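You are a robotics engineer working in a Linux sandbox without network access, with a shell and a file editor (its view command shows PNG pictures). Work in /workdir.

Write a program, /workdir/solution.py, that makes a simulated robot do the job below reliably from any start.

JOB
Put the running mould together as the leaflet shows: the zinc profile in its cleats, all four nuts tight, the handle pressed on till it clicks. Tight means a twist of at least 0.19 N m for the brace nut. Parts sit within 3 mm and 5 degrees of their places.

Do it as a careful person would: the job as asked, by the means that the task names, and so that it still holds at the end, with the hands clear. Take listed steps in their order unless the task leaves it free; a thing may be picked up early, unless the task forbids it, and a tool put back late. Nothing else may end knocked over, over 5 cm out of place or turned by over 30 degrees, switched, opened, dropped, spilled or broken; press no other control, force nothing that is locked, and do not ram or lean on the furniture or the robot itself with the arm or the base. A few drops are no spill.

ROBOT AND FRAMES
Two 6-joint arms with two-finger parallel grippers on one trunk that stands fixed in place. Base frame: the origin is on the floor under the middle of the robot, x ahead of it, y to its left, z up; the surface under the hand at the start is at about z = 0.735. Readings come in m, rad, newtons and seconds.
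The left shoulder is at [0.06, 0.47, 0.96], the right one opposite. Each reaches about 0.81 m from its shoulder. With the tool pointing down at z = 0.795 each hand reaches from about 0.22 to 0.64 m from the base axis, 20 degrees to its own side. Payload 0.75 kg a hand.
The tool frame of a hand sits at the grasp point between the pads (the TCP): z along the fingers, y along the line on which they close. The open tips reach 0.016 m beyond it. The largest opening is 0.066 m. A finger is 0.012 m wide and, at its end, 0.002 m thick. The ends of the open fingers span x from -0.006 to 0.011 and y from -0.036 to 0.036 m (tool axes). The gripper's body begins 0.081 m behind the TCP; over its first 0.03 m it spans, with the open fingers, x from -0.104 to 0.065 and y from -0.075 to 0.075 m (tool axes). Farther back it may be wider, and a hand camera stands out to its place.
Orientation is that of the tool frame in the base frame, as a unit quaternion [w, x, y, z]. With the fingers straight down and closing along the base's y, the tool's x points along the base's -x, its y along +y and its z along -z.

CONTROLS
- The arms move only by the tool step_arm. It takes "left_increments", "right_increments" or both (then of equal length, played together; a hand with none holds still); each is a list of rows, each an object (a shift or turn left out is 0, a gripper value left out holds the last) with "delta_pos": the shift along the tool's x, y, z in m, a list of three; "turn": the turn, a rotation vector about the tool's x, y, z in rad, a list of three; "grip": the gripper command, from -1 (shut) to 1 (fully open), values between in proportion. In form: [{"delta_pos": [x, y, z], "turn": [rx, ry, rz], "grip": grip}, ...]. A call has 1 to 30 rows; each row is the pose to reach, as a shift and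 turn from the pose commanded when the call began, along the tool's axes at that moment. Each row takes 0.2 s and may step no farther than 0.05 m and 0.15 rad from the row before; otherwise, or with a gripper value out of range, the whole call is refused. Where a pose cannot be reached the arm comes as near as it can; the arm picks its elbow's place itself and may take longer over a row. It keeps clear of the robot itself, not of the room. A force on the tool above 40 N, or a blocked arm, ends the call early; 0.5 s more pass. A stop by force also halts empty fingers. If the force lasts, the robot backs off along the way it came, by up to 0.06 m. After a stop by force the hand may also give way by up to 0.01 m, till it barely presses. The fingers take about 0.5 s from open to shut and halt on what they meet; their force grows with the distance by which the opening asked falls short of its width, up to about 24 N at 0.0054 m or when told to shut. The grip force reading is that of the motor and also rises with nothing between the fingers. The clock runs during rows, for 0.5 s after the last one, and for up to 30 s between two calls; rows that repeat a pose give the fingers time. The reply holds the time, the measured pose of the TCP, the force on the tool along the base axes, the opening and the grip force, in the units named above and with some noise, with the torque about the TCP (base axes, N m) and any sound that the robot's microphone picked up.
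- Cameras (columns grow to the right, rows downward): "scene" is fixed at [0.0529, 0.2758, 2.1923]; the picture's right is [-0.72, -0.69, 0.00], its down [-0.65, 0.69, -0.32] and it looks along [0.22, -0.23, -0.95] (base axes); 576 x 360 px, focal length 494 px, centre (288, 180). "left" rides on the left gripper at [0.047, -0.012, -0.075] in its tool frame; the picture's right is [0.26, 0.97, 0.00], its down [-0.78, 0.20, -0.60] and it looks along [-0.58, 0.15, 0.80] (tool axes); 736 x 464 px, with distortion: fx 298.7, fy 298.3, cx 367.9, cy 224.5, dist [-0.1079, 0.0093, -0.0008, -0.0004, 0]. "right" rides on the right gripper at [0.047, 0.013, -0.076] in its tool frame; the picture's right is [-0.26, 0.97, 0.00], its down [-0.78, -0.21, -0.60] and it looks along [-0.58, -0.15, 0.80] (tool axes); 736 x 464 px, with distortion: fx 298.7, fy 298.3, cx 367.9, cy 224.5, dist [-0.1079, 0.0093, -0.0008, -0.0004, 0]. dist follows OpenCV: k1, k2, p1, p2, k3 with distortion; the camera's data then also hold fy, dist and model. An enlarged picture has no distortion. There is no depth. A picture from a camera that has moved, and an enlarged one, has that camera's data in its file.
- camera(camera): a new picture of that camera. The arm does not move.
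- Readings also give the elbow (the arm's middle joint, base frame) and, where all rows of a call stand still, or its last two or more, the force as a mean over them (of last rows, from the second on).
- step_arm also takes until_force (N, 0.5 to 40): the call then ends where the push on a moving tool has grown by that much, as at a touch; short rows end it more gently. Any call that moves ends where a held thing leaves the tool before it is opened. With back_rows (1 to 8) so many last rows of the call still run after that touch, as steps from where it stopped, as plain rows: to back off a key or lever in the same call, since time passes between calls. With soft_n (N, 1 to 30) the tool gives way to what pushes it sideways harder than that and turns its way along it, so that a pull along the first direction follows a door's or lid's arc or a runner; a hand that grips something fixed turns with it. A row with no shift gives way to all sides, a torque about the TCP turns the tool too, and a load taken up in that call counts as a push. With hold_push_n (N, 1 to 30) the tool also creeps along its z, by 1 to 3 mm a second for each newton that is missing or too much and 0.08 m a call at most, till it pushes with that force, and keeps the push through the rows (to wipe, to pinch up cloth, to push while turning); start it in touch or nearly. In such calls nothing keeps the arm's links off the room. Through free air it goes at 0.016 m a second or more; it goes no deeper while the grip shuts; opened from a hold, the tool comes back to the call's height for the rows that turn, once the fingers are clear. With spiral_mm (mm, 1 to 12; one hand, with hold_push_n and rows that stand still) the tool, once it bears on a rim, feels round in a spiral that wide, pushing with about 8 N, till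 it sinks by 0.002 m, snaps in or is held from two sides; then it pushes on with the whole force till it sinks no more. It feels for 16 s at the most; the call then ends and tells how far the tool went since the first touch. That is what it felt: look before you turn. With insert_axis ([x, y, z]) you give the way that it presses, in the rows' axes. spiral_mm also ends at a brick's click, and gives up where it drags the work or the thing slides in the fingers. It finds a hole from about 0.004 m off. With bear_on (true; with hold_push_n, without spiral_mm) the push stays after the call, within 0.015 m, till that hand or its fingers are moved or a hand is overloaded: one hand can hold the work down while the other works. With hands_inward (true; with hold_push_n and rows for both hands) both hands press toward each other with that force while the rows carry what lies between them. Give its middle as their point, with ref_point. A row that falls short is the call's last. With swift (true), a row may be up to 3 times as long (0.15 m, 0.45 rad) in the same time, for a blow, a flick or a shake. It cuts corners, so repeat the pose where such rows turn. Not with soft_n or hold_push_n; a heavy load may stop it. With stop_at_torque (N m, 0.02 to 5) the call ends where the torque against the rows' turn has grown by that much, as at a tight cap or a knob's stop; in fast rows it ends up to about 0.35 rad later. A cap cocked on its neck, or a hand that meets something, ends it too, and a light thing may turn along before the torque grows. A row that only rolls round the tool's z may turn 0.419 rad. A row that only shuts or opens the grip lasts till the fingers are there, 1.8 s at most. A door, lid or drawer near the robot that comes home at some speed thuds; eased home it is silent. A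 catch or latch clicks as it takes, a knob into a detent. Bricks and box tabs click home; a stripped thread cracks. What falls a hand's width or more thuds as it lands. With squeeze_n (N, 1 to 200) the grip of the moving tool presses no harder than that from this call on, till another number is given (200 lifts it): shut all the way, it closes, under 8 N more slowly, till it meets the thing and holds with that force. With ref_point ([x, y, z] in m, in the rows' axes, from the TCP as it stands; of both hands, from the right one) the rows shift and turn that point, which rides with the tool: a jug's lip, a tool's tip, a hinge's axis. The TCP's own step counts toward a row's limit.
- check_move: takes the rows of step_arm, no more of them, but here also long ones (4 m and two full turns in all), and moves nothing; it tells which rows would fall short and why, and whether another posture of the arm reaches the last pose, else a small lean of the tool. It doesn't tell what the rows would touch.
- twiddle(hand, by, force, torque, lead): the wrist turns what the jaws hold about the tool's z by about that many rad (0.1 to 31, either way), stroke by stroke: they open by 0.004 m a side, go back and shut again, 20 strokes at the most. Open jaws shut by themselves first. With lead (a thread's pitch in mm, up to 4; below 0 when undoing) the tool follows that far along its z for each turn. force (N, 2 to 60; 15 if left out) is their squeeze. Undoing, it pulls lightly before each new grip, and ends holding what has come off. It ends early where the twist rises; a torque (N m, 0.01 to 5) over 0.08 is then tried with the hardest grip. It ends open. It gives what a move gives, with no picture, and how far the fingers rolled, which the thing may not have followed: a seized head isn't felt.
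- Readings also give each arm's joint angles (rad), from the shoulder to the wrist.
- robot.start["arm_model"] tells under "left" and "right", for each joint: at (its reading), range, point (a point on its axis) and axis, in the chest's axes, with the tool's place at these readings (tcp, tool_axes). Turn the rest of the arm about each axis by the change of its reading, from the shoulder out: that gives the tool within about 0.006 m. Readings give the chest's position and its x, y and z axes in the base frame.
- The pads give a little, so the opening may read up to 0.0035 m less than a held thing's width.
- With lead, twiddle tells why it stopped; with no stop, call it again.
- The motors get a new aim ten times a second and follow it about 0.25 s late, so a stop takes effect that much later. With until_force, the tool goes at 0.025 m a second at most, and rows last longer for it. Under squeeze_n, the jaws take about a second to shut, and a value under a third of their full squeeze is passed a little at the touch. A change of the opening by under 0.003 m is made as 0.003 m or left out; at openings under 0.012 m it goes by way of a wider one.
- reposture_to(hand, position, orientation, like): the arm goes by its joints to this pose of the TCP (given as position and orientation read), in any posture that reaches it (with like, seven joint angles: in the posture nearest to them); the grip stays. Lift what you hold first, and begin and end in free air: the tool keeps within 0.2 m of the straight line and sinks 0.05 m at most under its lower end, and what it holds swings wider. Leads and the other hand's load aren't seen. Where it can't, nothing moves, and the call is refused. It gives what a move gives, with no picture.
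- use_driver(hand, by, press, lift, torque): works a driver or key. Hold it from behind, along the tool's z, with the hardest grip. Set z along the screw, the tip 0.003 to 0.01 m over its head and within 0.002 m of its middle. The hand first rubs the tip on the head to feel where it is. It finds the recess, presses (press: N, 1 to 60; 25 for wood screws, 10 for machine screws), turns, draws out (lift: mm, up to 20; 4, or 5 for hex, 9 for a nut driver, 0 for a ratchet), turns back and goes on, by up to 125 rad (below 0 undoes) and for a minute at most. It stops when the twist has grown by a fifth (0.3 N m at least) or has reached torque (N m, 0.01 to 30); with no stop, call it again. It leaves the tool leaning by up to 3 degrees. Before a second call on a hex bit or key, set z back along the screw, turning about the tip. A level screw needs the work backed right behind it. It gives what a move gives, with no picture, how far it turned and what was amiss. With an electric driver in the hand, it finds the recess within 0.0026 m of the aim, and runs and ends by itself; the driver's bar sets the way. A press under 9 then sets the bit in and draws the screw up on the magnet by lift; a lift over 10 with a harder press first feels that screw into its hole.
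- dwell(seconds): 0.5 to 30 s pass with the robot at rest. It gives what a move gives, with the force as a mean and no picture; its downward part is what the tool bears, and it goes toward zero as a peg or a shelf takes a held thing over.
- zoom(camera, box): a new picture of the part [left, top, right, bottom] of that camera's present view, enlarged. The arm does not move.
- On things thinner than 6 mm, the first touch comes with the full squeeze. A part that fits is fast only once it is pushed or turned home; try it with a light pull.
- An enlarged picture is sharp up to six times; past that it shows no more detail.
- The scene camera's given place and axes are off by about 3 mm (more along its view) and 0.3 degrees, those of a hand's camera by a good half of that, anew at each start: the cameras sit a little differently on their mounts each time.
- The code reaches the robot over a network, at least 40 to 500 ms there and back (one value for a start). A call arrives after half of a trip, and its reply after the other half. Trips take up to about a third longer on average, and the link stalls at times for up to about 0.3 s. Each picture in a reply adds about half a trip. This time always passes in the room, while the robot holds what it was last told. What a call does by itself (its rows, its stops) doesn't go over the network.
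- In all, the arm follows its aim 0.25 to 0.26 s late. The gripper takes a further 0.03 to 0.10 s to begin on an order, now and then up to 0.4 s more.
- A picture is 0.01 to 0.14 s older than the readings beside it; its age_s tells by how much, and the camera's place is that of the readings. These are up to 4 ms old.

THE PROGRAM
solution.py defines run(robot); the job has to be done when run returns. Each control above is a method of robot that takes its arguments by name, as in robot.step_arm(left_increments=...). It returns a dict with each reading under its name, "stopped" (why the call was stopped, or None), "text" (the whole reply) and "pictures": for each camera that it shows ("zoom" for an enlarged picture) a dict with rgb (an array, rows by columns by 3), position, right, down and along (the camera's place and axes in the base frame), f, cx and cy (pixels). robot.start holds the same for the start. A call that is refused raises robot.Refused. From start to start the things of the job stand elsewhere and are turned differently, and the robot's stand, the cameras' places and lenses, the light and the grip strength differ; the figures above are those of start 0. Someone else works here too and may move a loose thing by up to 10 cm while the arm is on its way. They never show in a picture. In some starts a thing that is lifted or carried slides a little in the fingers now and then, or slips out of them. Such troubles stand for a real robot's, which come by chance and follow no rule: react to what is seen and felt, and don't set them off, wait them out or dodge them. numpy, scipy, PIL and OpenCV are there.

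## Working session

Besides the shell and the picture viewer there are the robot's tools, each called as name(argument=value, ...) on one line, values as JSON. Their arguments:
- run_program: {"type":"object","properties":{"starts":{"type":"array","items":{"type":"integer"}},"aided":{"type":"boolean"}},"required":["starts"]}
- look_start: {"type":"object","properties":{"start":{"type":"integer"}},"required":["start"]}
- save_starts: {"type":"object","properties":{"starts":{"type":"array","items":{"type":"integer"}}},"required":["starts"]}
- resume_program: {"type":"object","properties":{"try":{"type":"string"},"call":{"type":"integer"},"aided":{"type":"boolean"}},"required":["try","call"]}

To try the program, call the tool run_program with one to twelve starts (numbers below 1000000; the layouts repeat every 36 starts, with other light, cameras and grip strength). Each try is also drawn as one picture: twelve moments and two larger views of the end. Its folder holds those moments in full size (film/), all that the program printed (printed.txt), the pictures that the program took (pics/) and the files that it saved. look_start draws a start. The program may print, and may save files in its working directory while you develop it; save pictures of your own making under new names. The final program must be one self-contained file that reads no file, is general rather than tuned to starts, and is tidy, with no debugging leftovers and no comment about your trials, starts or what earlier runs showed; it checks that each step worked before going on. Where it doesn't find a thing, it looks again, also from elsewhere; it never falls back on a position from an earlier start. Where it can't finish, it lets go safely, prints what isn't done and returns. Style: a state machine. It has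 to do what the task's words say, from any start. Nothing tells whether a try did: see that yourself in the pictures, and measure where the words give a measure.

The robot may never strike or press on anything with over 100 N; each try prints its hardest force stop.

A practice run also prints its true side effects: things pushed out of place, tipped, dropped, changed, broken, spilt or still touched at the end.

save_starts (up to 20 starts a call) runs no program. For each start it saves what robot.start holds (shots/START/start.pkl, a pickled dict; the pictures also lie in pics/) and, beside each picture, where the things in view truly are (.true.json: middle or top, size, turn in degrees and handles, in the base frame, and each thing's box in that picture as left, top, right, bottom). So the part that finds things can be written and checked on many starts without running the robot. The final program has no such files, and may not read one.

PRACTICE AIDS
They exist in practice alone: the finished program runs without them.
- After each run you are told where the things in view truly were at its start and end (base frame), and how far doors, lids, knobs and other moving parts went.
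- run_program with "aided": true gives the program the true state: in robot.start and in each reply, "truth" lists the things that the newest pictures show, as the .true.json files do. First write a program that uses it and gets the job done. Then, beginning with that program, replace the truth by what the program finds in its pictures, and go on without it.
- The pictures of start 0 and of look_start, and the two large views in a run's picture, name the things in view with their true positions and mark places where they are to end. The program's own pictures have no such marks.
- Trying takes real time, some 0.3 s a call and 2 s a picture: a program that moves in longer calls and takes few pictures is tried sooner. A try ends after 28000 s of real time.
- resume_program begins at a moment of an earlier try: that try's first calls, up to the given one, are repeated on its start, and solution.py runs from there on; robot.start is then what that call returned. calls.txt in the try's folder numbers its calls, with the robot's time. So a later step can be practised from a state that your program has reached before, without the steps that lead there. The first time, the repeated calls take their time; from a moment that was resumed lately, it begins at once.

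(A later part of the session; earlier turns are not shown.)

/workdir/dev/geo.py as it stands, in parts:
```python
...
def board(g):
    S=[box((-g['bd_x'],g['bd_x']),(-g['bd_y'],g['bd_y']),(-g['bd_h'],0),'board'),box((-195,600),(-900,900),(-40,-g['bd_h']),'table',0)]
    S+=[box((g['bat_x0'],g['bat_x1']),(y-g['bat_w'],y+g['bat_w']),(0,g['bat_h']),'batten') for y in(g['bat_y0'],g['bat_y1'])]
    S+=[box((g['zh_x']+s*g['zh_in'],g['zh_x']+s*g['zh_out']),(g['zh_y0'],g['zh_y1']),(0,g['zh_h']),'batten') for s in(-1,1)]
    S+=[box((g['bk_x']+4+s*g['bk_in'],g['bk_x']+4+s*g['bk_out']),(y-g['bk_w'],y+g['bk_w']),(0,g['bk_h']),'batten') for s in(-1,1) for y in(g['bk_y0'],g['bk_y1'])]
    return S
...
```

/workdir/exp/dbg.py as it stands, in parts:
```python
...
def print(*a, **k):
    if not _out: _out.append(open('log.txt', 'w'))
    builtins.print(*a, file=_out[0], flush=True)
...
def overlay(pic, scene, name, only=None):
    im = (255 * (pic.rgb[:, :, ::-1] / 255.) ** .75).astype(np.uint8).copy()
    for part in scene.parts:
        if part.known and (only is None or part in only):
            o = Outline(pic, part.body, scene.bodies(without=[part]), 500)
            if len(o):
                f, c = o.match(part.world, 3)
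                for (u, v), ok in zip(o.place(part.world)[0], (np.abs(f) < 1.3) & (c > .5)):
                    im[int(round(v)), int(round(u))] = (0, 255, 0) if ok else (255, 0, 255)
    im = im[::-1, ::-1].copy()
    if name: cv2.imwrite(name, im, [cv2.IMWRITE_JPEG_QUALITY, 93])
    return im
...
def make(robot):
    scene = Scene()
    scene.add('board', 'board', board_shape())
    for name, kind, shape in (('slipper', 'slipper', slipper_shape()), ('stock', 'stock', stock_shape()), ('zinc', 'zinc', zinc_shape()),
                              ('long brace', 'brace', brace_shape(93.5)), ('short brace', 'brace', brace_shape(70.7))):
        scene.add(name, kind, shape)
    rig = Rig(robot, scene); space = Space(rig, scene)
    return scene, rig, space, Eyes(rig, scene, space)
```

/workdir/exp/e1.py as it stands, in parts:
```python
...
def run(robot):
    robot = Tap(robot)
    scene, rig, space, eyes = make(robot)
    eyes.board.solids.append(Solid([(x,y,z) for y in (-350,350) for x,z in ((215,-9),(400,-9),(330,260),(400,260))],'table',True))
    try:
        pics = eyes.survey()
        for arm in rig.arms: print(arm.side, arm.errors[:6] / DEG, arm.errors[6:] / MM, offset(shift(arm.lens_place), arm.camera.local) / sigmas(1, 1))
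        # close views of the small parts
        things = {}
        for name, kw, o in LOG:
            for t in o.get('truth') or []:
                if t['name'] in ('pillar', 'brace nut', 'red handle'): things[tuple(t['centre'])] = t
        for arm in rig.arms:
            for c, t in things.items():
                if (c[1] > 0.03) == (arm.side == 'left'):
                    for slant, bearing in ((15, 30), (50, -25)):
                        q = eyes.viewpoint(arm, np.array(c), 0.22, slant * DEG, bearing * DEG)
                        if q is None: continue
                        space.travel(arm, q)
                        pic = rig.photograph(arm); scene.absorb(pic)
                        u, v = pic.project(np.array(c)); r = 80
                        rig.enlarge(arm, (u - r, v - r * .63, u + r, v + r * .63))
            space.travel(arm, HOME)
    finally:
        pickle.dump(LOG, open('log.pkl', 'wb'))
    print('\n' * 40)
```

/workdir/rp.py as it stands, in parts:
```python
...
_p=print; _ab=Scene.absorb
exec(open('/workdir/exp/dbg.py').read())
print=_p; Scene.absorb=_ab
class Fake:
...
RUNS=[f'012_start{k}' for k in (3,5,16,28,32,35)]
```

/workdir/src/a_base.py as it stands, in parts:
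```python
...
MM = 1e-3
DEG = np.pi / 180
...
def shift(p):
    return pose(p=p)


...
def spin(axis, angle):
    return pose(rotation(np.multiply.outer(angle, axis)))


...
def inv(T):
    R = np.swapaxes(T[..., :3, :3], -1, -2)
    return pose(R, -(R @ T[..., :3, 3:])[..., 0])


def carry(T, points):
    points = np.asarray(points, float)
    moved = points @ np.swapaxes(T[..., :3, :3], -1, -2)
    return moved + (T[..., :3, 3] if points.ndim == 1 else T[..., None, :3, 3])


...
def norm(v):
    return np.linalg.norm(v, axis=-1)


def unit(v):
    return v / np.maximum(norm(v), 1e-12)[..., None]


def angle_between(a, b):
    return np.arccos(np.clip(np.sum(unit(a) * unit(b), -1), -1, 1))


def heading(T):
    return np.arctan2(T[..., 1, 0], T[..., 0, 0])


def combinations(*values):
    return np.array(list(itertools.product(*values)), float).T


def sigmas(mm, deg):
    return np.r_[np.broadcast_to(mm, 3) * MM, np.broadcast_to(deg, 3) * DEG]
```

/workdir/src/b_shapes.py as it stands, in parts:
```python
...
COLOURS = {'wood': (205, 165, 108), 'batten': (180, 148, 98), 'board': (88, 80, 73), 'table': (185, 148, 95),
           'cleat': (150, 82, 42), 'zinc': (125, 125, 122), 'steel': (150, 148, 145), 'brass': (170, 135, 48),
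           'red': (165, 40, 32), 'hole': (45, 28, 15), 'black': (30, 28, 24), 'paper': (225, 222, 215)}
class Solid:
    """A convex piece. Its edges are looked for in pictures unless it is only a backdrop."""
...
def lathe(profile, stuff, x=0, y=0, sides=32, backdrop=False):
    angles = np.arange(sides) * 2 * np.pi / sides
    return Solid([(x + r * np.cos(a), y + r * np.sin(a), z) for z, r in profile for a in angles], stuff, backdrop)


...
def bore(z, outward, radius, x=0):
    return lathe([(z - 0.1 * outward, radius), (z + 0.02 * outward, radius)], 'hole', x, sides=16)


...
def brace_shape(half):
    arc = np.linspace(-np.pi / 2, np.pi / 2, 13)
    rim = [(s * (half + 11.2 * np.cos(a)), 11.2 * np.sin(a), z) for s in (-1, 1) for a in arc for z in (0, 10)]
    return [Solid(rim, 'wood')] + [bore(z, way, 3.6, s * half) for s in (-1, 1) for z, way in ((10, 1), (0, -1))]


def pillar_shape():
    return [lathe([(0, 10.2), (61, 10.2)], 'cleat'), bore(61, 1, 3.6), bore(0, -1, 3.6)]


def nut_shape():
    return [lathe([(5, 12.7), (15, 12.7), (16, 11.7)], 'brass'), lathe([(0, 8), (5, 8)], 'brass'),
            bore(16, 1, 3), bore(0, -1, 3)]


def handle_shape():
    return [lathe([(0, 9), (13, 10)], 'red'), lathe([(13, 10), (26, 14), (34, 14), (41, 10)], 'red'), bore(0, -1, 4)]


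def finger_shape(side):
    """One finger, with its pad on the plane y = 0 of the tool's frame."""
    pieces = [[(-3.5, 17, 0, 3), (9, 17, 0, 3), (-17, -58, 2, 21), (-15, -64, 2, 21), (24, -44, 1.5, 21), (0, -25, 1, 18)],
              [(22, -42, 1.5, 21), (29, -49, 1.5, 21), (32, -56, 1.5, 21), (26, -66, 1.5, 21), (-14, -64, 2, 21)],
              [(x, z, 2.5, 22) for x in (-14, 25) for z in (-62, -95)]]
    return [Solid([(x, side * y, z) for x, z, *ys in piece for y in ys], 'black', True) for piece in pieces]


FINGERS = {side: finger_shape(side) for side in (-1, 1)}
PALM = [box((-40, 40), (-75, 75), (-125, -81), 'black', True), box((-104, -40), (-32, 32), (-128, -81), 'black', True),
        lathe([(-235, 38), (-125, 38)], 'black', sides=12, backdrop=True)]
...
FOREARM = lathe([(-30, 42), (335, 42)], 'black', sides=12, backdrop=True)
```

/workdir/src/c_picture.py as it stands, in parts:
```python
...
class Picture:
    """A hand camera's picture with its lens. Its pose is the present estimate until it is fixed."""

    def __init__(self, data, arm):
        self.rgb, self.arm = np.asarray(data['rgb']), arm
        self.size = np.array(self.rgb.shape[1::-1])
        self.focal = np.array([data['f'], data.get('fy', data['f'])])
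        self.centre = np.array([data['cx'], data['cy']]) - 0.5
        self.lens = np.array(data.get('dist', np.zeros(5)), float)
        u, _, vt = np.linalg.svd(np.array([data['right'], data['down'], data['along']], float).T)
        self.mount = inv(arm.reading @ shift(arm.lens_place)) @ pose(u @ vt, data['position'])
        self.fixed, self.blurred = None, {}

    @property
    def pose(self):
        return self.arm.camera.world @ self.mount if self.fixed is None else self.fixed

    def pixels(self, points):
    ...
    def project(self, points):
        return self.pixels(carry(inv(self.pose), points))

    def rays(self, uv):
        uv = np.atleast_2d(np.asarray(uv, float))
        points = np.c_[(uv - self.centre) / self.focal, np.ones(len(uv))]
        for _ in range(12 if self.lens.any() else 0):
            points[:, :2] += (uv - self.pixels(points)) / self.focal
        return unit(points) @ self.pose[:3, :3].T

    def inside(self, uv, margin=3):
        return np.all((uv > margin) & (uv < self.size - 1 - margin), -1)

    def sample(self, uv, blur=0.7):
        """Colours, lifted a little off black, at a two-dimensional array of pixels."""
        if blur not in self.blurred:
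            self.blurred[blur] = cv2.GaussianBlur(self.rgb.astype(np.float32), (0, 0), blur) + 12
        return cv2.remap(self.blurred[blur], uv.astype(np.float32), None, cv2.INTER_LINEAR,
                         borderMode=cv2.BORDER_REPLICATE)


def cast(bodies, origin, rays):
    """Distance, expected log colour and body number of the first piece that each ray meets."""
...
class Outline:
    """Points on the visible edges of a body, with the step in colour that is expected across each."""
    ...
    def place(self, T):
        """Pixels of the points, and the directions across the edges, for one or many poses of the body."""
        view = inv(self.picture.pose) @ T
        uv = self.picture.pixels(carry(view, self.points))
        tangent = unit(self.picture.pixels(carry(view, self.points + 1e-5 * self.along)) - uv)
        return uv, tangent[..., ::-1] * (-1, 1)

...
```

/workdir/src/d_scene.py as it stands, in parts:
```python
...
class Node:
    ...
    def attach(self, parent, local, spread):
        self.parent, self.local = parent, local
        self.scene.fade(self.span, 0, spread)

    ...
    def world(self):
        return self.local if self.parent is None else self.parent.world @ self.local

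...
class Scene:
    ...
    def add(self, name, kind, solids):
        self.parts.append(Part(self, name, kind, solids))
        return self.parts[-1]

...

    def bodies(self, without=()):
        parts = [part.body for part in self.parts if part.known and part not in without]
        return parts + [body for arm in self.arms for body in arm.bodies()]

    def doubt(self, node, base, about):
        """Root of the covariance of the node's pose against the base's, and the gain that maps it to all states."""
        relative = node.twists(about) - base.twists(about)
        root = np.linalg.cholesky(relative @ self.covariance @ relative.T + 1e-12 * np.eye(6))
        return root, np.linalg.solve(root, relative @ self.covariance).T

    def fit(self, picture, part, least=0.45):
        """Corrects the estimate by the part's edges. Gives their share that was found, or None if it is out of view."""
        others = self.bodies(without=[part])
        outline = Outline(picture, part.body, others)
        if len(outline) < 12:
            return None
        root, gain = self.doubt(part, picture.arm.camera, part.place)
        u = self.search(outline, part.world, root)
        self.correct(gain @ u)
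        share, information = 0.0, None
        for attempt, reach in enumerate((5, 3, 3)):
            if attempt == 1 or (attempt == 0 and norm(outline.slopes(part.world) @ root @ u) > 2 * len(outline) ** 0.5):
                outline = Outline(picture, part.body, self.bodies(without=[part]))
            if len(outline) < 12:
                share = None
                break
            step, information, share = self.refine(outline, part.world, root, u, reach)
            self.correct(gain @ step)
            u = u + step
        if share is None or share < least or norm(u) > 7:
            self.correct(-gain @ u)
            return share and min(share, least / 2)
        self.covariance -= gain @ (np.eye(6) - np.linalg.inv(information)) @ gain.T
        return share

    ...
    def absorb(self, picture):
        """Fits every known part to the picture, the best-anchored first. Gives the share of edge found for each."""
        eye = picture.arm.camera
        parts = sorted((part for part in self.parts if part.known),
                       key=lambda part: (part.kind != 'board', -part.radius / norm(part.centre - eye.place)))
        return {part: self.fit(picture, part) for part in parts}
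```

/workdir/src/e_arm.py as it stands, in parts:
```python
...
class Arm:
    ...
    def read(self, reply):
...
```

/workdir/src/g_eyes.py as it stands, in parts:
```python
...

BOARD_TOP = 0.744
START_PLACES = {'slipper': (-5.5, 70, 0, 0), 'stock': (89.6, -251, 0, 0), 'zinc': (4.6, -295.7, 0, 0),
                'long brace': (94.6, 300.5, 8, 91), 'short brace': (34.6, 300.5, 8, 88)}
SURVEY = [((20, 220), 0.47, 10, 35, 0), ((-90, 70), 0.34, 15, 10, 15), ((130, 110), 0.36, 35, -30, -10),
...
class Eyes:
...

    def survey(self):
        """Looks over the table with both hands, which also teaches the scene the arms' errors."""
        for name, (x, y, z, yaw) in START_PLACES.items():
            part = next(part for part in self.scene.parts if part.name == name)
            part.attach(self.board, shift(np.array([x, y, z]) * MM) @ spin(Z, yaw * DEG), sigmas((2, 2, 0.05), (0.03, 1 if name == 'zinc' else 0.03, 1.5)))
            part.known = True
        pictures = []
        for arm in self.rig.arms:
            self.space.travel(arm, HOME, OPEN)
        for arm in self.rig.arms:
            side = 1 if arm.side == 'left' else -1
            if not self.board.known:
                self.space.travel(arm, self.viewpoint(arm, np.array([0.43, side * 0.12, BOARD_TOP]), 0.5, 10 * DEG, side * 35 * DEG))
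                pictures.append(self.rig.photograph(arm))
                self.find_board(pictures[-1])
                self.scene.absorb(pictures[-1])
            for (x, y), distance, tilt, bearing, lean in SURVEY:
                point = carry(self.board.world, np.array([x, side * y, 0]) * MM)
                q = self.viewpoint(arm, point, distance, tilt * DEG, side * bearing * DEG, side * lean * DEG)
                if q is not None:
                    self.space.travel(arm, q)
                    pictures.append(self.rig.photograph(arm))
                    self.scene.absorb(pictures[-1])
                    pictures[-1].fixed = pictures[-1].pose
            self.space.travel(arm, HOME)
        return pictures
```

View /workdir/pics/t.png

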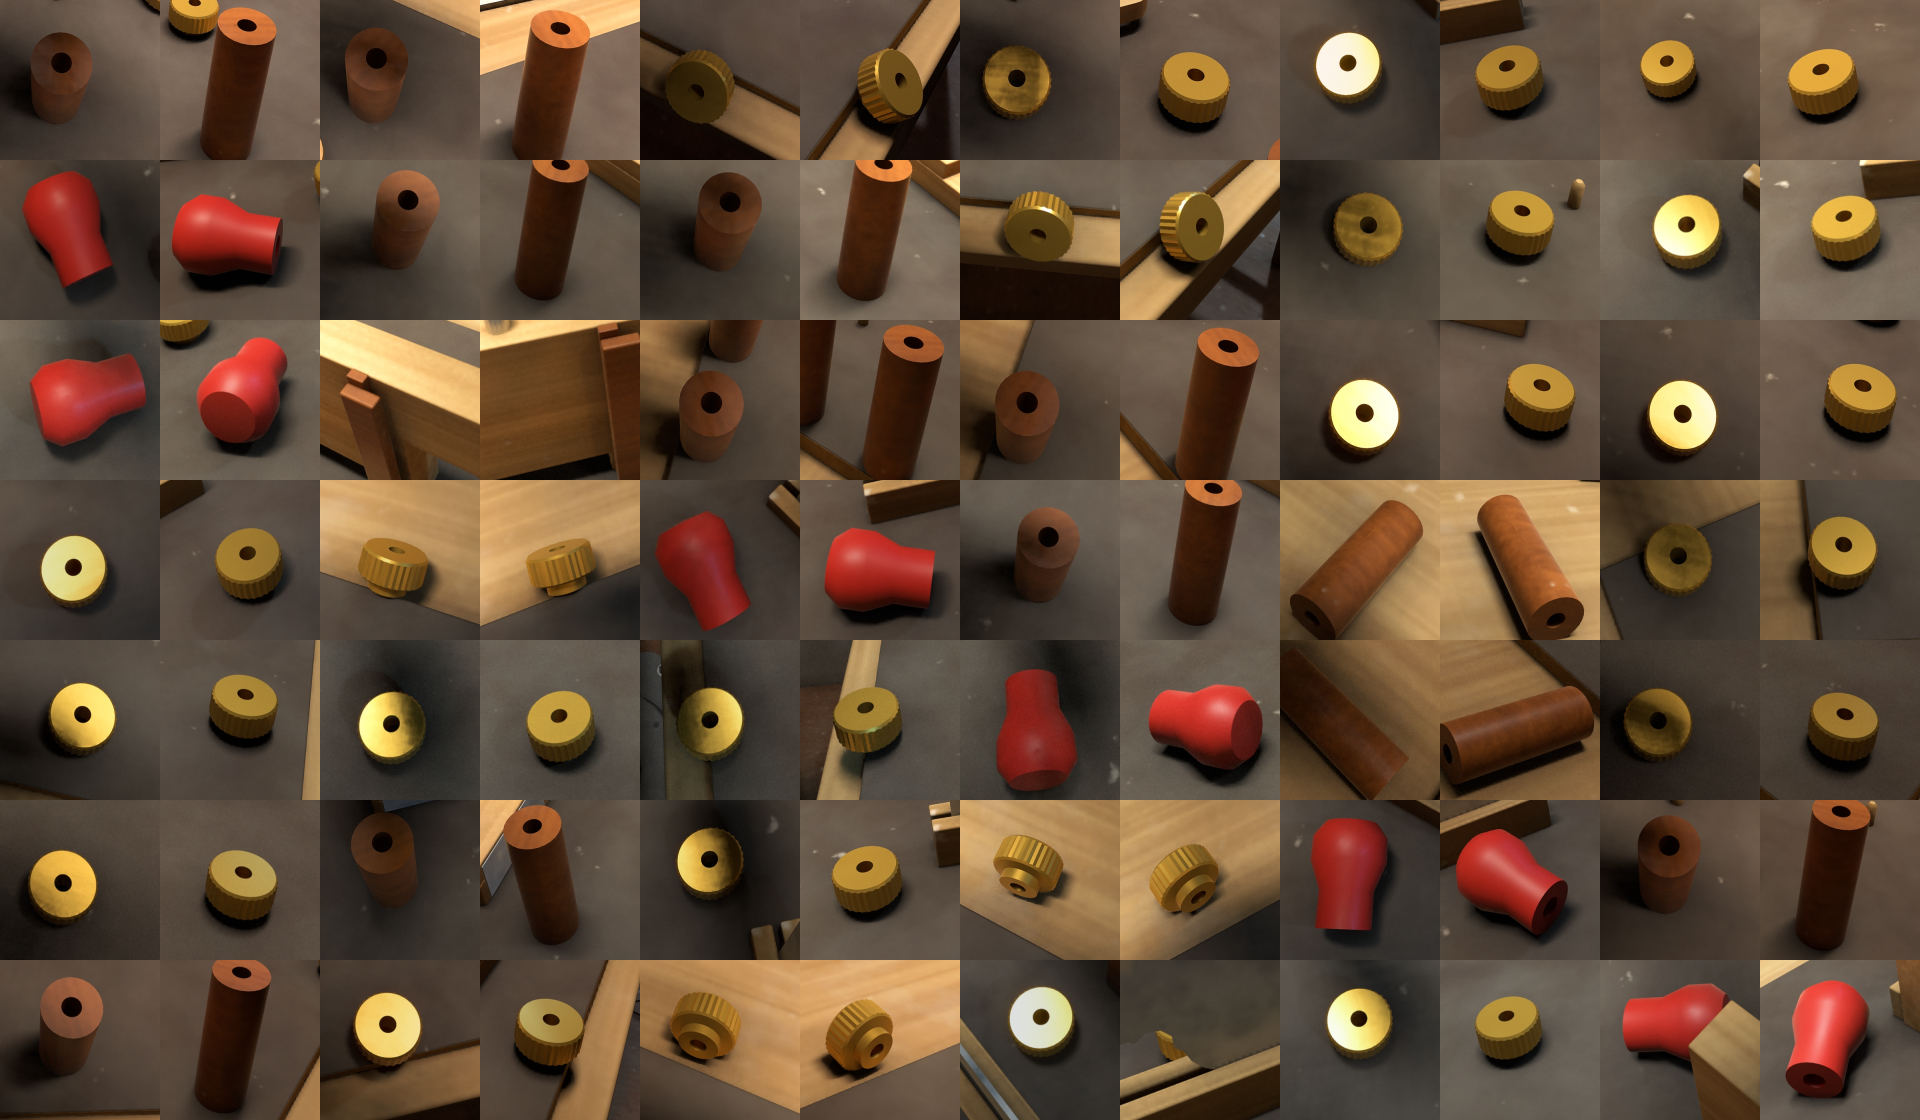

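```bash
cd /workdir && python - <<'E'
p='/workdir/src/c_picture.py'; s=open(p).read()
s=s.replace('''Its pose is the present estimate until it is fixed."""''','''Its pose rides on the camera's estimate until it is pinned."""''')
s=s.replace("        self.fixed, self.blurred = None, {}\n","        self.anchor, self.blurred, self.blockers = arm.camera, {}, None\n")
s=s.replace('''        return self.arm.camera.world @ self.mount if self.fixed is None else self.fixed
''','''        return self.anchor.world @ self.mount

    def pin(self, node):
        """Ties the picture to a thing that stays put, so that it can be used after the arms have moved on."""
        self.blockers = [body for arm in self.arm.scene.arms for body in arm.bodies()]
        self.anchor, self.mount = node, inv(node.world) @ self.pose
        return self
''')
open(p,'w').write(s)
p='/workdir/src/d_scene.py'; s=open(p).read()
s=s.replace('''    def bodies(self, without=()):
        parts = [part.body for part in self.parts if part.known and part not in without]
        return parts + [body for arm in self.arms for body in arm.bodies()]
''','''    def bodies(self, picture, without=None):
        """All that may show in the picture."""
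        parts = [part.body for part in self.parts if part.known and part is not without]
        return parts + (picture.blockers or [body for arm in self.arms for body in arm.bodies()])
''')
s=s.replace("        others = self.bodies(without=[part])\n        outline = Outline(picture, part.body, others)","        outline = Outline(picture, part.body, self.bodies(picture, part))")
s=s.replace("self.bodies(without=[part])","self.bodies(picture, part)").replace("self.doubt(part, picture.arm.camera, part.place)","self.doubt(part, picture.anchor, part.place)")
s=s.replace("        eye = picture.arm.camera\n","        eye = picture.pose[:3, 3]\n").replace("eye.place","eye")
open(p,'w').write(s)
p='/workdir/src/g_eyes.py'; s=open(p).read()
s=s.replace("pictures[-1].fixed = pictures[-1].pose","pictures[-1].pin(self.board)")
open(p,'w').write(s)
p='/workdir/exp/dbg.py'; s=open(p).read()
s=s.replace("scene.bodies(without=[part])","scene.bodies(pic, part)")
open(p,'w').write(s)
E
cat >> rp.py <<'E'
def dataset(run,DATA=[]):
    """scene with the board at (0,0,.744), pinned pictures, true small things"""
    if not DATA: DATA.append(pickle.load(open('/workdir/data.pkl','rb')))
    D,things,P=DATA[0][run]
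    scene,rig,space,eyes=make(Fake(pickle.load(open('/workdir/shots/0/start.pkl','rb'))))
    B=shift((0,0,BOARD_TOP)); eyes.board.attach(None,B,sigmas(.01,.001)); eyes.board.known=True
    for p in scene.parts[1:]:
        if p.name in P: p.attach(eyes.board,P[p.name],sigmas(.01,.001)); p.known=True
    pics=[]
    for d in D:
        pic=Picture.__new__(Picture); pic.__dict__.update({k:d[k] for k in('rgb','size','focal','centre','lens')})
        pic.arm=rig.left if d['side']=='left' else rig.right; pic.anchor=eyes.board; pic.mount=d['fixed']; pic.blurred={}; pic.name=d['name']
        pic.blockers=[b for T,F in zip(d['tools'],d['fore']) for b in [(FINGERS[s],B@T@shift(s*.033*Y)) for s in(-1,1)]+[(PALM,B@T),([FOREARM],B@F)]]
        pics.append(pic)
    small=[dict(t,at=t['rel']+B[:3,3]) for t in things if t['name'] in('pillar','brace nut','red handle','leaflet')]
    return scene,rig,space,eyes,pics,small
E
cat > t.py <<'E'
exec(open('rp.py').read())
def chroma(c): c=np.log(c); return np.stack([c[...,0]-c[...,1],c[...,2]-c[...,1],c[...,1]],-1)
plot=np.full((700,900,3),255,np.uint8)
def dot(c,col):
    for a,b in c[:,:2]: cv2.circle(plot,(int(150+a*500),int(100-b*450)),1,col,-1)
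S={}
for run in RUNS:
    scene,rig,space,eyes,pics,small=dataset(run)
    refs=[]
    for pic in pics[:17]:
        uv=combinations(np.arange(4,736,9),np.arange(4,464,9)).T; eye=pic.pose[:3,3]; rays=pic.rays(uv)
        d,col,own=cast(scene.bodies(pic),eye,rays); P=eye+rays*np.nan_to_num(d,posinf=9)[:,None]
        c=chroma(pic.sample(uv[None],1)[0])
        onb=(own==0)&(np.abs(P[:,2]-.744)<1e-4); ont=(own==0)&(np.abs(P[:,2]-.735)<1e-4)&(P[:,0]<.21)&(np.abs(P[:,1])<.52)
        ref=np.median(c[onb],0); refs.append(np.r_[ref,np.median(c[ont],0)-ref])
        S.setdefault('board',[]).append((c[onb]-ref)[::10]); S.setdefault('table',[]).append((c[ont]-ref)[::2])
        for t in small:
            if t['name']=='leaflet': continue
            Q=t['at']+np.random.uniform(-.005,.005,(6,3)); u=pic.project(Q); ok=pic.inside(u)&(cast(scene.bodies(pic),eye,unit(Q-eye))[0]>norm(Q-eye))&(carry(inv(pic.pose),Q)[:,2]>.05)
            if ok.all(): S.setdefault(t['name'],[]).append(chroma(pic.sample(u[None],1)[0])-ref)
    refs=np.array(refs); print(run,refs[:9].mean(0),refs[9:].mean(0),refs[:9].std(0))
for k,col in (('board',(150,150,150)),('table',(0,160,0)),('brace nut',(0,200,255)),('pillar',(255,0,0)),('red handle',(0,0,255))):
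    c=np.concatenate(S[k]); dot(c,col); print(k,np.percentile(c,[5,25,50,75,95],axis=0).T.tolist().__repr__()[:0],np.percentile(c,[5,25,50,75,95],axis=0).T)
for a in np.arange(-.2,1.5,.2): cv2.line(plot,(int(150+a*500),0),(int(150+a*500),700),(200,200,200)); cv2.putText(plot,'%.1f'%a,(int(150+a*500),12),0,.4,(0,0,0))
for b in np.arange(-1.2,.3,.2): cv2.line(plot,(0,int(100-b*450)),(900,int(100-b*450)),(200,200,200)); cv2.putText(plot,'%.1f'%b,(0,int(100-b*450)),0,.4,(0,0,0))
cv2.imwrite('pics/t.png',plot)
E
python t.py
```

```text
012_start3 [ 0.16 -0.14  4.34  0.11 -0.26  0.52] [ 0.16 -0.17  4.38  0.09 -0.22  0.49] [0.   0.01 0.11 0.01 0.01 0.1 ]
012_start5 [ 0.12 -0.16  4.51  0.1  -0.26  0.49] [ 0.1  -0.14  4.46  0.09 -0.23  0.51] [0.   0.   0.11 0.01 0.02 0.07]
012_start16 [ 0.16 -0.17  4.46  0.11 -0.27  0.44] [ 0.13 -0.13  4.4   0.09 -0.23  0.49] [0.   0.   0.09 0.01 0.02 0.13]
012_start28 [ 0.11 -0.13  4.31  0.11 -0.26  0.5 ] [ 0.08 -0.11  4.41  0.09 -0.23  0.48] [0.   0.   0.08 0.01 0.01 0.09]
012_start32 [ 0.15 -0.15  4.45  0.1  -0.27  0.48] [ 0.12 -0.12  4.58  0.08 -0.22  0.49] [0.   0.01 0.06 0.01 0.01 0.12]
012_start35 [ 0.18 -0.18  4.33  0.1  -0.26  0.48] [ 0.07 -0.09  4.44  0.09 -0.23  0.53] [0.   0.   0.07 0.01 0.01 0.08]
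board  [[-0.03 -0.01 -0.    0.01  0.05]
 [-0.07 -0.01  0.    0.01  0.04]
 [-0.43 -0.12 -0.    0.09  0.21]]
table  [[ 0.05  0.08  0.1   0.12  0.13]
 [-0.3  -0.27 -0.25 -0.21 -0.15]
 [ 0.09  0.38  0.49  0.61  0.8 ]]
brace nut  [[-0.11  0.08  0.12  0.16  0.23]
 [-0.86 -0.73 -0.67 -0.59 -0.09]
 [-0.43  0.03  0.32  0.62  1.01]]
pillar  [[ 0.22  0.37  0.42  0.43  0.45]
 [-0.57 -0.52 -0.46 -0.34 -0.11]
 [-1.04 -0.81 -0.67 -0.13  0.27]]
red handle  [[ 0.69  0.85  0.98  1.07  1.14]
 [-0.09 -0.06 -0.    0.03  0.09]
 [-0.74 -0.51 -0.27 -0.06  0.17]]
```

View /workdir/pics/t.png

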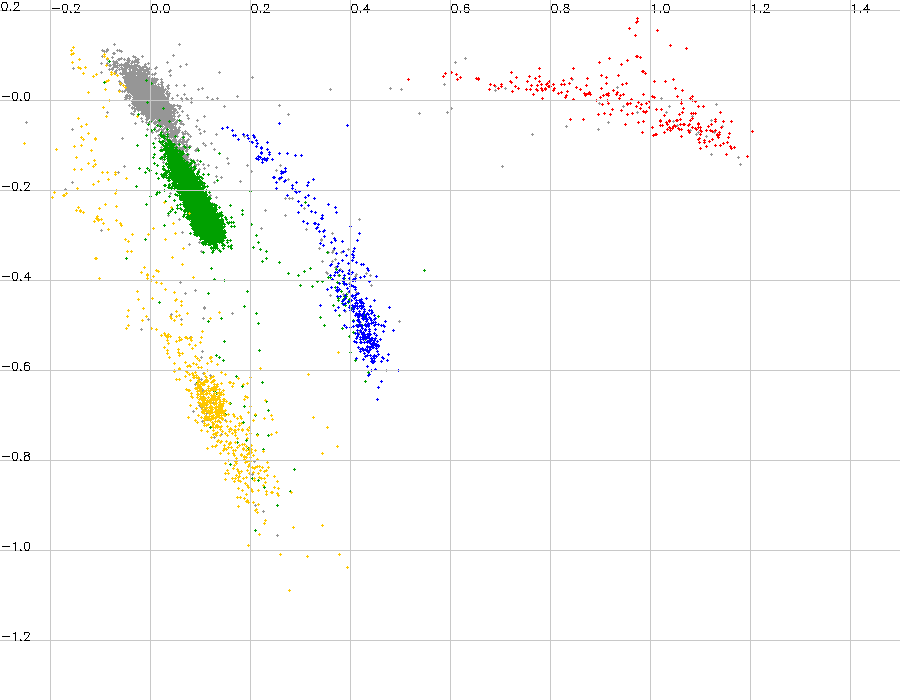

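```bash
cd /workdir && python - <<'E'
p='/workdir/src/b_shapes.py'; s=open(p).read()
a=s.index('def pillar_shape'); b=s.index('def finger_shape')
s=s[:a]+'''def pillar_shape():
    return [lathe([(0, 10), (61, 10)], 'cleat'), bore(61, 1, 3.5), bore(0, -1, 3.5)]


def nut_shape():
    return [lathe([(5.5, 12.3), (15, 12.3), (16, 11.4)], 'brass'), lathe([(0, 6.5), (5.5, 6.5)], 'brass'),
            bore(16, 1, 3), bore(0, -1, 3)]


def handle_shape():
    return [lathe([(0, 10), (14, 10.5)], 'red'), lathe([(14, 10.5), (26, 15), (35, 14.5), (41, 9.5)], 'red'),
            bore(0, -1, 4)]


def leaflet_shape():
    return [Solid([(x + t, y, z) for x, z in ((0, 0), (140, 262)) for t in (0, 4) for y in (-210, 210)], 'paper')]


'''+s[b:]
open(p,'w').write(s)
p='/workdir/src/g_eyes.py'; s=open(p).read()
a=s.index('    def survey(self)')
s=s[:a]+'''    def ground(self, points):
        """Height of the board or the table under these points."""
        local = carry(inv(self.board.world), points)
        return self.board.place[2] - 9 * MM * np.any(np.abs(local[..., :2]) > BOARD_HALF, -1)

    def rested(self, part, T):
        """These poses of a part, lowered or raised until it lies on the board or the table."""
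        corners = carry(T, part.corners)
        return shift(np.multiply.outer((self.ground(corners) - corners[..., 2]).max(-1), Z)) @ T

    def lay(self, part, T, spread):
        part.attach(self.board, inv(self.board.world) @ T, spread)
        part.known = True

    def colour_votes(self, pictures, points):
        """How clearly the pictures show each small part's colour at these points, and how many show them at all."""
        votes, views = np.zeros((3, len(points))), np.zeros(len(points))
        for picture in pictures:
            eye, bodies = picture.pose[:3, 3], self.scene.bodies(picture)
            uv, to = picture.project(points), points - eye
            k = np.flatnonzero(picture.inside(uv) & (angle_between(to, picture.pose[:3, 2]) < 1.1) & (norm(to) < 0.7))
            k = k[cast(bodies, eye, unit(to[k]))[0] > norm(to[k])]
            grid = combinations(np.arange(10, picture.size[0], 30), np.arange(10, picture.size[1], 30)).T
            bare = np.abs(cast(bodies, eye, picture.rays(grid))[1] - np.log(np.add(COLOURS['board'], 12))).max(1) < 0.01
            if len(k) and bare.sum() > 5:
                colour = np.log(picture.sample(uv[None, k], 1)[0] / np.median(picture.sample(grid[None, bare], 1)[0], 0))
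                red, blue = colour[:, 0] - colour[:, 1], colour[:, 2] - colour[:, 1]
                warmth, handle = red + 0.4 * blue, np.clip((red - 0.55) / 0.15, 0, 1)
                votes[:, k] += [np.clip((-warmth - 0.05) / 0.05, 0, 1),
                                np.clip((warmth - 0.07) / 0.06, 0, 1) * (1 - handle) * (blue < -0.5 * red), handle]
                views[k] += 1
        return dict(zip(('nut', 'pillar', 'handle'), votes / (views + 0.6))), views

    def candidates(self, pictures):
        """Spots where small parts may lie, the likeliest first, and the points of the table that no picture shows."""
        xs, ys = np.arange(-0.2, 0.27, 0.004), np.arange(-0.54, 0.54, 0.004)
        points = carry(self.board.world, combinations(xs, ys, [0]).T)
        points[:, 2] = self.ground(points) + 10 * MM
        votes, views = self.colour_votes(pictures, points)
        spots = []
        for kind, vote in votes.items():
            vote = cv2.GaussianBlur(vote.reshape(len(xs), len(ys)), (0, 0), 1.3).ravel()
            while vote.max() > 0.15 and len(spots) < 60:
                peak, distance = vote.max(), norm(points[:, :2] - points[vote.argmax(), :2])
                blob = (distance < (0.045 if kind == 'pillar' else 0.018)) & (vote > 0.75 * peak)
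                spot = np.average(points[blob], 0, vote[blob])
                spots.append((peak, kind, spot))
                vote[(distance < 0.02) | blob | (norm(points - spot) < 0.02)] = 0
        return [(kind, spot) for _, kind, spot in sorted(spots, key=lambda entry: -entry[0])], points[views == 0]

    def recognise(self, part, pictures, spot):
        """Finds how a round part lies near the spot. Tries its usual posture first, then all the others."""
        usual = [(81, a) for a in range(0, 360, 15)] if part.kind == 'handle' else [(0, 0)]
        every = [(tilt, a) for tilt in range(0, 91 if part.kind == 'pillar' else 181, 15)
                 for a in np.linspace(0, 360, int(23 * np.sin(tilt * DEG)) + 1, endpoint=False)]
        reach = 0.021 if part.kind == 'pillar' else 0.015
        moves = shift(spot + combinations(*[np.arange(-reach, reach + MM, 0.003)] * 2, [0]).T)
        best = (0, None)
        for postures, enough in ((usual, 0.72), (every, 0.5)):
            ranked = []
            for tilt, bearing in postures:
                poses = self.rested(part, moves @ spin(Z, bearing * DEG) @ spin(Y, tilt * DEG) @ shift(-part.middle))
                scores = np.zeros(len(poses))
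                for picture in pictures:
                    outline = Outline(picture, (part.solids, poses[len(poses) // 2]), self.scene.bodies(picture, part), 70)
                    if len(outline) > 11:
                        scores += outline.scores(poses, 2 * MM * picture.focal[0] / norm(spot - picture.pose[:3, 3]))
                ranked.append((scores.max(), poses[scores.argmax()]))
            for _, T in sorted(ranked, key=lambda entry: -entry[0])[:5]:
                for spread in (sigmas((2, 2, 1), 5), sigmas(1, 3)):
                    self.lay(part, T, spread)
                    shares = [self.scene.fit(picture, part, least=0.3) for picture in pictures]
                    T = part.world
                best = max(best, (np.mean([s for s in shares if s is not None] or [0]), T), key=lambda entry: entry[0])
            if best[0] > enough:
                self.lay(part, best[1], sigmas(1, 2))
                return best[0]
        part.known = False
        return 0

    def slide_to_fit(self, part, picture, T, reach, turn):
        """Finds a large part that stands as in pose T, but up to reach away and turned by up to turn."""
        step = max(0.005, part.radius / 25)
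        outline = Outline(picture, (part.solids, T), self.scene.bodies(picture, part), 110)
        if len(outline) < 25:
            return False
        x, y, yaw = combinations(*[np.arange(-reach, reach + MM, step)] * 2, np.arange(-turn, turn + MM, 5 * DEG))
        centre = carry(T, part.middle)
        poses = shift(centre + np.c_[x, y, 0 * x]) @ spin(Z, yaw) @ shift(-centre) @ T
        scores = outline.scores(poses, max(2, step * picture.focal[0] / norm(centre - picture.pose[:3, 3])))
        before, best = (part.parent, part.local, part.known), (0.55, None)
        for _ in range(4):
            k = scores.argmax()
            self.lay(part, poses[k], sigmas((4, 4, 0.1), (0.05, 0.05, 2.5)))
            best = max(best, (self.scene.fit(picture, part) or 0, part.world), key=lambda entry: entry[0])
            scores[(np.hypot(x - x[k], y - y[k]) < 3 * step) & (np.abs(yaw - yaw[k]) < 12 * DEG)] = -1
        if best[1] is None:
            part.attach(*before[:2], sigmas((3, 3, 0.1), (0.05, 0.05, 2)))
            part.known = before[2]
        else:
            self.lay(part, best[1], sigmas((2, 2, 0.1), (0.05, 0.05, 1)))
        return best[1] is not None

'''+s[a:]
s=s.replace("BOARD_TOP = 0.744\n","BOARD_TOP = 0.744\nBOARD_HALF = np.array([0.1795, 0.45])\n")
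open(p,'w').write(s)
p='/workdir/exp/dbg.py'; s=open(p).read()
s=s.replace("""('short brace', 'brace', brace_shape(70.7))):""","""('short brace', 'brace', brace_shape(70.7)), ('leaflet', 'leaflet', leaflet_shape()),
                              ('pillar 1', 'pillar', pillar_shape()), ('pillar 2', 'pillar', pillar_shape()), ('handle', 'handle', handle_shape()),
                              *[('nut %d' % k, 'nut', nut_shape()) for k in (1, 2, 3, 4)]):""")
open(p,'w').write(s)
E
cat > t.py <<'E'
exec(open('rp.py').read())
K={'pillar':'pillar','brace nut':'nut','red handle':'handle'}
OUT={};ims=[]
for run in RUNS:
    scene,rig,space,eyes,pics,small=dataset(run)
    t0=time.time(); leaf=[p for p in scene.parts if p.kind=='leaflet'][0]
    for pic in (pics[2],pics[11],pics[0]):
        ok=eyes.slide_to_fit(leaf,pic,shift((.24,0,.735)),.12,15*DEG)
        if ok: break
    print(run,'leaflet',ok,leaf.local[:3,3]/MM,heading(leaf.world)/DEG,[(t['rel'],t['yaw']) for t in small if t['name']=='leaflet'],[scene.fit(p,leaf) for p in (pics[0],pics[2],pics[11])],time.time()-t0)
    t0=time.time(); spots,unseen=eyes.candidates(pics[:17]); print('  cand',time.time()-t0,'unseen',len(unseen))
    line=''
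    for kind,spot in spots:
        t=min(small,key=lambda t:norm((t['at']-spot)[:2])); d=norm((t['at']-spot)[:2])
        line+=' %s:%.2f%s'%(kind[0],eyes.colour_votes(pics[:17],spot[None])[0][kind][0],'(%.0f)'%(d/MM) if d<.025 and K.get(t['name'])==kind else ' X')
    print(line,'| true',len([t for t in small if t['name'] in K]))
    for kind,spot in spots:
        part=next((p for p in scene.parts if p.kind==kind and not p.known),None)
        zs=[p for p in pics if p.name=='zoom' and norm(p.project(spot)-p.size/2)<200 and norm(spot-p.pose[:3,3])<.34]
        if part is None or not zs or eyes.colour_votes(pics[:17],spot[None])[0][kind][0]<.1: continue
        t0=time.time(); r=eyes.recognise(part,zs,spot); t=min(small,key=lambda t:norm((t['at']-spot)[:2]))
        print('   ',part.name,len(zs),'%.2f'%r,'%.1fs'%(time.time()-t0),(part.centre-t['at'])/MM,'tilt %.1f'%(angle_between(part.world[:3,2],Z)/DEG),t['tilt'])
        if r:
            OUT.setdefault(run,[]).append((part.name,part.world,[pics.index(z) for z in zs]))
            ims+=[cv2.resize(overlay(z,scene,None,[part])[32:-32,168:-168],(200,200),interpolation=cv2.INTER_AREA) for z in zs[:2]]
pickle.dump(OUT,open('small.pkl','wb')); grid(ims,10,'pics/t.png')
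E
python t.py
```

```text
012_start3 leaflet True [230.26   0.6   -9.  ] -3.651557383250465 [(array([ 0.32, -0.  ,  0.12]), -94.0)] [np.float64(0.713777280918153), np.float64(0.8085106382978723), 0.225] 0.4207444190979004
  cand 1.1260366439819336 unseen 2650
 n:0.94(2) h:0.91(1) n:0.87(1) p:0.93(2) n:0.91(1) n:0.89(4) p:0.91(4) h:0.71(21) h:0.66(21) p:0.61 X p:0.47(24) n:0.54 X n:0.43 X n:0.38 X p:0.88 X n:0.33 X p:0.23(23) p:0.53 X p:0.00 X p:0.45(24) n:0.33 X h:0.15(22) n:0.28 X n:0.38 X n:0.26 X p:0.19(19) n:0.17(21) p:0.18 X p:0.00 X p:0.30 X p:0.15(20) p:0.09 X n:0.22 X n:0.08(21) n:0.18(25) | true 7
    nut 1 2 0.69 4.3s [ 1.24  0.65 -0.78] tilt 7.5 0
    handle 2 0.79 1.9s [-0.24 -0.01  0.26] tilt 80.0 81
    nut 2 2 0.58 4.2s [ 1.11  0.22 -1.63] tilt 10.7 0
    pillar 1 2 0.55 3.9s [ 0.85 -0.41 -1.35] tilt 2.3 0
    nut 3 2 0.68 4.3s [ 1.62 -0.16 -0.32] tilt 8.7 0
    nut 4 2 0.59 4.0s [-0.65 -0.94 -1.96] tilt 28.0 42
    pillar 2 2 0.57 4.1s [ 1.01 -0.39 -0.66] tilt 0.1 0
012_start5 leaflet True [232.34  66.76  -8.99] 5.303899538427917 [(array([0.32, 0.08, 0.12]), -85.0)] [np.float64(0.7870370370370371), np.float64(0.7441860465116279), np.float64(0.7672955974842768)] 0.32489991188049316
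  cand 0.6891841888427734 unseen 2767
 n:0.79(1) p:0.94(2) h:0.89(4) n:0.79(2) n:0.83(3) p:0.76(3) n:0.62(4) h:0.87(16) h:0.43 X p:0.52(22) n:0.48(24) p:0.81 X p:0.30 X h:0.17(20) p:0.80 X h:0.45 X p:0.48(17) p:0.38 X n:0.36 X p:0.23 X n:0.38 X n:0.24 X n:0.36 X p:0.30(20) h:0.30 X n:0.20 X n:0.25(20) p:0.15 X n:0.22 X p:0.09 X p:0.36 X n:0.21 X n:0.00(19) p:0.38 X n:0.20 X n:0.20 X h:0.27 X p:0.15 X p:0.00 X n:0.19 X n:0.22 X p:0.13 X | true 7
    nut 1 2 0.66 4.5s [-0.76  1.97 -0.51] tilt 14.8 0
    pillar 1 2 0.63 4.1s [ 0.13 -0.38 -0.24] tilt 1.2 0
    handle 2 0.80 2.1s [-0.63 -0.94  2.34] tilt 79.8 81
    nut 2 2 0.63 4.0s [0.59 1.72 1.38] tilt 12.7 0
    nut 3 2 0.54 4.3s [0.32 1.3  1.62] tilt 52.1 55
    pillar 2 2 0.58 4.5s [-0.23 -0.13 -0.57] tilt 2.9 0
    nut 4 2 0.00 1.8s [-12.95 -18.46   1.41] tilt 15.0 0
    nut 4 2 0.00 2.2s [ -8.   -38.     1.41] tilt 15.0 0
    nut 4 2 0.79 4.6s [ 0.03 -1.16 -1.06] tilt 4.1 0
012_start16 leaflet True [233.68  22.76  -8.99] -2.3743230434309264 [(array([0.32, 0.02, 0.12]), -92.0)] [np.float64(0.8880592216200048), np.float64(0.6224489795918368), np.float64(0.45774647887323944)] 0.28557705879211426
  cand 0.7025561332702637 unseen 2586
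 h:0.92(4) n:0.79(2) n:0.87(1) p:0.89(7) p:0.89(7) n:0.23(1) h:0.93(16) p:0.50 X n:0.85(3) p:0.70 X h:0.66 X n:0.44 X n:0.37 X n:0.40 X n:0.37 X p:0.92 X n:0.40 X n:0.36 X n:0.39 X n:0.33 X p:0.28 X n:0.36 X n:0.28 X p:0.68(21) p:0.87 X n:0.30 X n:0.33 X p:0.89(6) h:0.15(22) p:0.22 X n:0.28 X n:0.27 X n:0.22 X p:0.70 X n:0.27(21) n:0.23 X n:0.25 X p:0.00(15) h:0.12 X n:0.27 X n:0.08(19) n:0.22 X p:0.26 X n:0.22 X n:0.22 X n:0.22 X n:0.13(21) p:0.15(21) n:0.22 X n:0.22 X p:0.00 X n:0.23 X h:0.00(20) p:0.18 X | true 7
    handle 2 0.89 2.1s [-0.29  0.03  0.19] tilt 80.7 81
    nut 1 2 0.63 5.1s [-0.75  1.2   0.68] tilt 12.5 0
    nut 2 2 0.67 5.2s [ 1.67  0.43 -0.49] tilt 5.1 0
    pillar 1 4 0.73 6.2s [-0.46 -0.84 -0.2 ] tilt 0.3 0
    pillar 2 2 0.56 4.5s [-0.13 -0.88 -0.75] tilt 1.0 0
    nut 3 2 0.64 6.0s [0.87 1.15 0.35] tilt 5.0 0
    nut 4 2 0.74 4.1s [-2.11 -1.06  3.33] tilt 47.8 49
012_start28 leaflet True [261.73  48.32  -8.99] -10.526457421258703 [(array([0.35, 0.03, 0.12]), -101.0)] [np.float64(0.7016166054867933), np.float64(1.0), np.float64(0.47091600431461905)] 0.2523643970489502
  cand 0.6883039474487305 unseen 2137
 h:0.88(4) p:0.92(1) n:0.82(3) p:0.92(0) n:0.87(1) n:0.82(2) h:0.88(18) n:0.87(4) p:0.89 X n:0.62 X p:0.78 X n:0.53 X n:0.62 X p:0.45 X n:0.43(22) n:0.47(21) n:0.39 X h:0.34 X p:0.00 X p:0.88 X n:0.00 X n:0.28 X n:0.33 X p:0.35 X p:0.28 X n:0.13(18) n:0.26 X n:0.28 X n:0.16 X n:0.22 X n:0.39 X p:0.91(14) n:0.00(19) p:0.79(11) h:0.12 X n:0.17 X n:0.20 X p:0.15 X p:0.22 X p:0.31 X p:0.28 X p:0.15 X | true 7
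    handle 2 0.61 6.0s [-0.64 -0.85  4.61] tilt 78.3 81
    pillar 1 2 0.77 4.1s [-0.92  1.24  2.44] tilt 89.5 90
    nut 1 2 0.60 3.9s [ 2.01  0.38 -0.7 ] tilt 8.7 0
    pillar 2 2 0.59 4.5s [ 0.23 -0.27  0.27] tilt 0.6 0
    nut 2 2 0.68 4.0s [-1.37  0.88 -0.6 ] tilt 6.9 0
    nut 3 2 0.69 4.4s [ 1.57 -0.54 -0.83] tilt 9.3 0
    nut 4 2 0.62 4.2s [ 1.01  2.15 -1.44] tilt 12.5 0
012_start32 leaflet True [236.37 -77.03  -8.99] 2.6065760022264013 [(array([ 0.33, -0.07,  0.12]), -87.0)] [np.float64(0.7495513786649456), np.float64(0.7555555555555555), np.float64(0.6233183856502242)] 0.2301497459411621
  cand 0.728987455368042 unseen 2530
 n:0.83(1) h:0.89(1) n:0.91(1) p:0.89(1) p:0.89(1) n:0.66(1) n:0.85(6) p:0.89 X h:0.77(20) h:0.65(21) h:0.45(22) n:0.52 X n:0.49 X p:0.43 X n:0.45 X n:0.49 X n:0.49 X n:0.54 X n:0.49 X p:0.36 X n:0.46 X p:0.57 X n:0.48 X n:0.51 X p:0.43 X n:0.42 X p:0.85 X n:0.46 X p:0.28 X n:0.37 X n:0.38 X n:0.42 X p:0.61 X n:0.43 X n:0.31 X n:0.38 X p:0.89(10) n:0.27 X n:0.29 X p:0.43 X h:0.15(24) p:0.28 X n:0.24 X n:0.28 X p:0.22 X n:0.23 X n:0.28 X p:0.36 X n:0.28 X p:0.22 X p:0.43 X n:0.23 X n:0.18 X n:0.04(21) n:0.21 X p:0.89(17) n:0.25 X n:0.01(19) p:0.28 X p:0.56 X | true 7
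    nut 1 2 0.64 4.1s [-1.9   1.91 -1.15] tilt 14.5 0
    handle 2 0.79 2.1s [-1.32  0.27  0.41] tilt 77.9 81
    nut 2 2 0.72 5.0s [ 2.28  1.22 -0.44] tilt 13.2 0
    pillar 1 2 0.88 4.1s [-1.21  0.83  1.48] tilt 90.5 90
    pillar 2 2 0.64 4.2s [-0.52 -1.31  2.34] tilt 0.3 0
    nut 3 2 0.66 4.3s [ 2.12 -0.69 -0.29] tilt 11.7 0
    nut 4 2 0.67 4.2s [-1.09 -1.41  4.04] tilt 91.6 90
012_start35 leaflet True [263.21  26.67  -8.99] -10.96038868627027 [(array([0.35, 0.01, 0.12]), -101.0)] [np.float64(1.0), np.float64(0.625), np.float64(0.4959016393442623)] 0.2555365562438965
  cand 0.7226607799530029 unseen 1973
 h:0.89(2) n:0.93(8) n:0.86(4) n:0.79(0) p:0.71(4) p:0.87(2) h:0.60(25) n:0.67(2) h:0.69(20) p:0.54 X p:0.64 X h:0.43 X h:0.38(23) n:0.36 X p:0.18 X n:0.54(17) p:0.87(7) p:0.47 X n:0.50 X p:0.18 X p:0.39(20) n:0.28 X n:0.22 X n:0.28 X n:0.40 X p:0.18 X p:0.22 X n:0.22 X n:0.22 X n:0.22 X p:0.31 X n:0.22 X p:0.30 X n:0.26 X n:0.22 X h:0.00(22) n:0.19(24) n:0.22 X n:0.22 X n:0.22 X n:0.22 X n:0.05(19) p:0.15 X | true 7
    handle 2 0.83 1.9s [-0.15 -0.33  1.24] tilt 79.5 81
    nut 1 2 0.63 4.1s [-0.31  1.44  2.13] tilt 82.5 90
    nut 2 2 0.60 4.3s [ 1.92  0.51 -3.79] tilt 9.3 0
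    nut 3 2 0.68 4.2s [-0.9   2.15 -0.75] tilt 13.3 0
    pillar 1 2 0.56 4.5s [ 0.03 -0.33  0.54] tilt 1.3 0
    pillar 2 2 0.00 4.3s [  7.   -12.13   4.11] tilt 26.9 0
    nut 4 2 0.63 5.0s [1.17 0.65 0.11] tilt 5.3 0
    pillar 2 1 0.73 1.0s [  6.76 -19.18  -2.01] tilt 97.1 0
```

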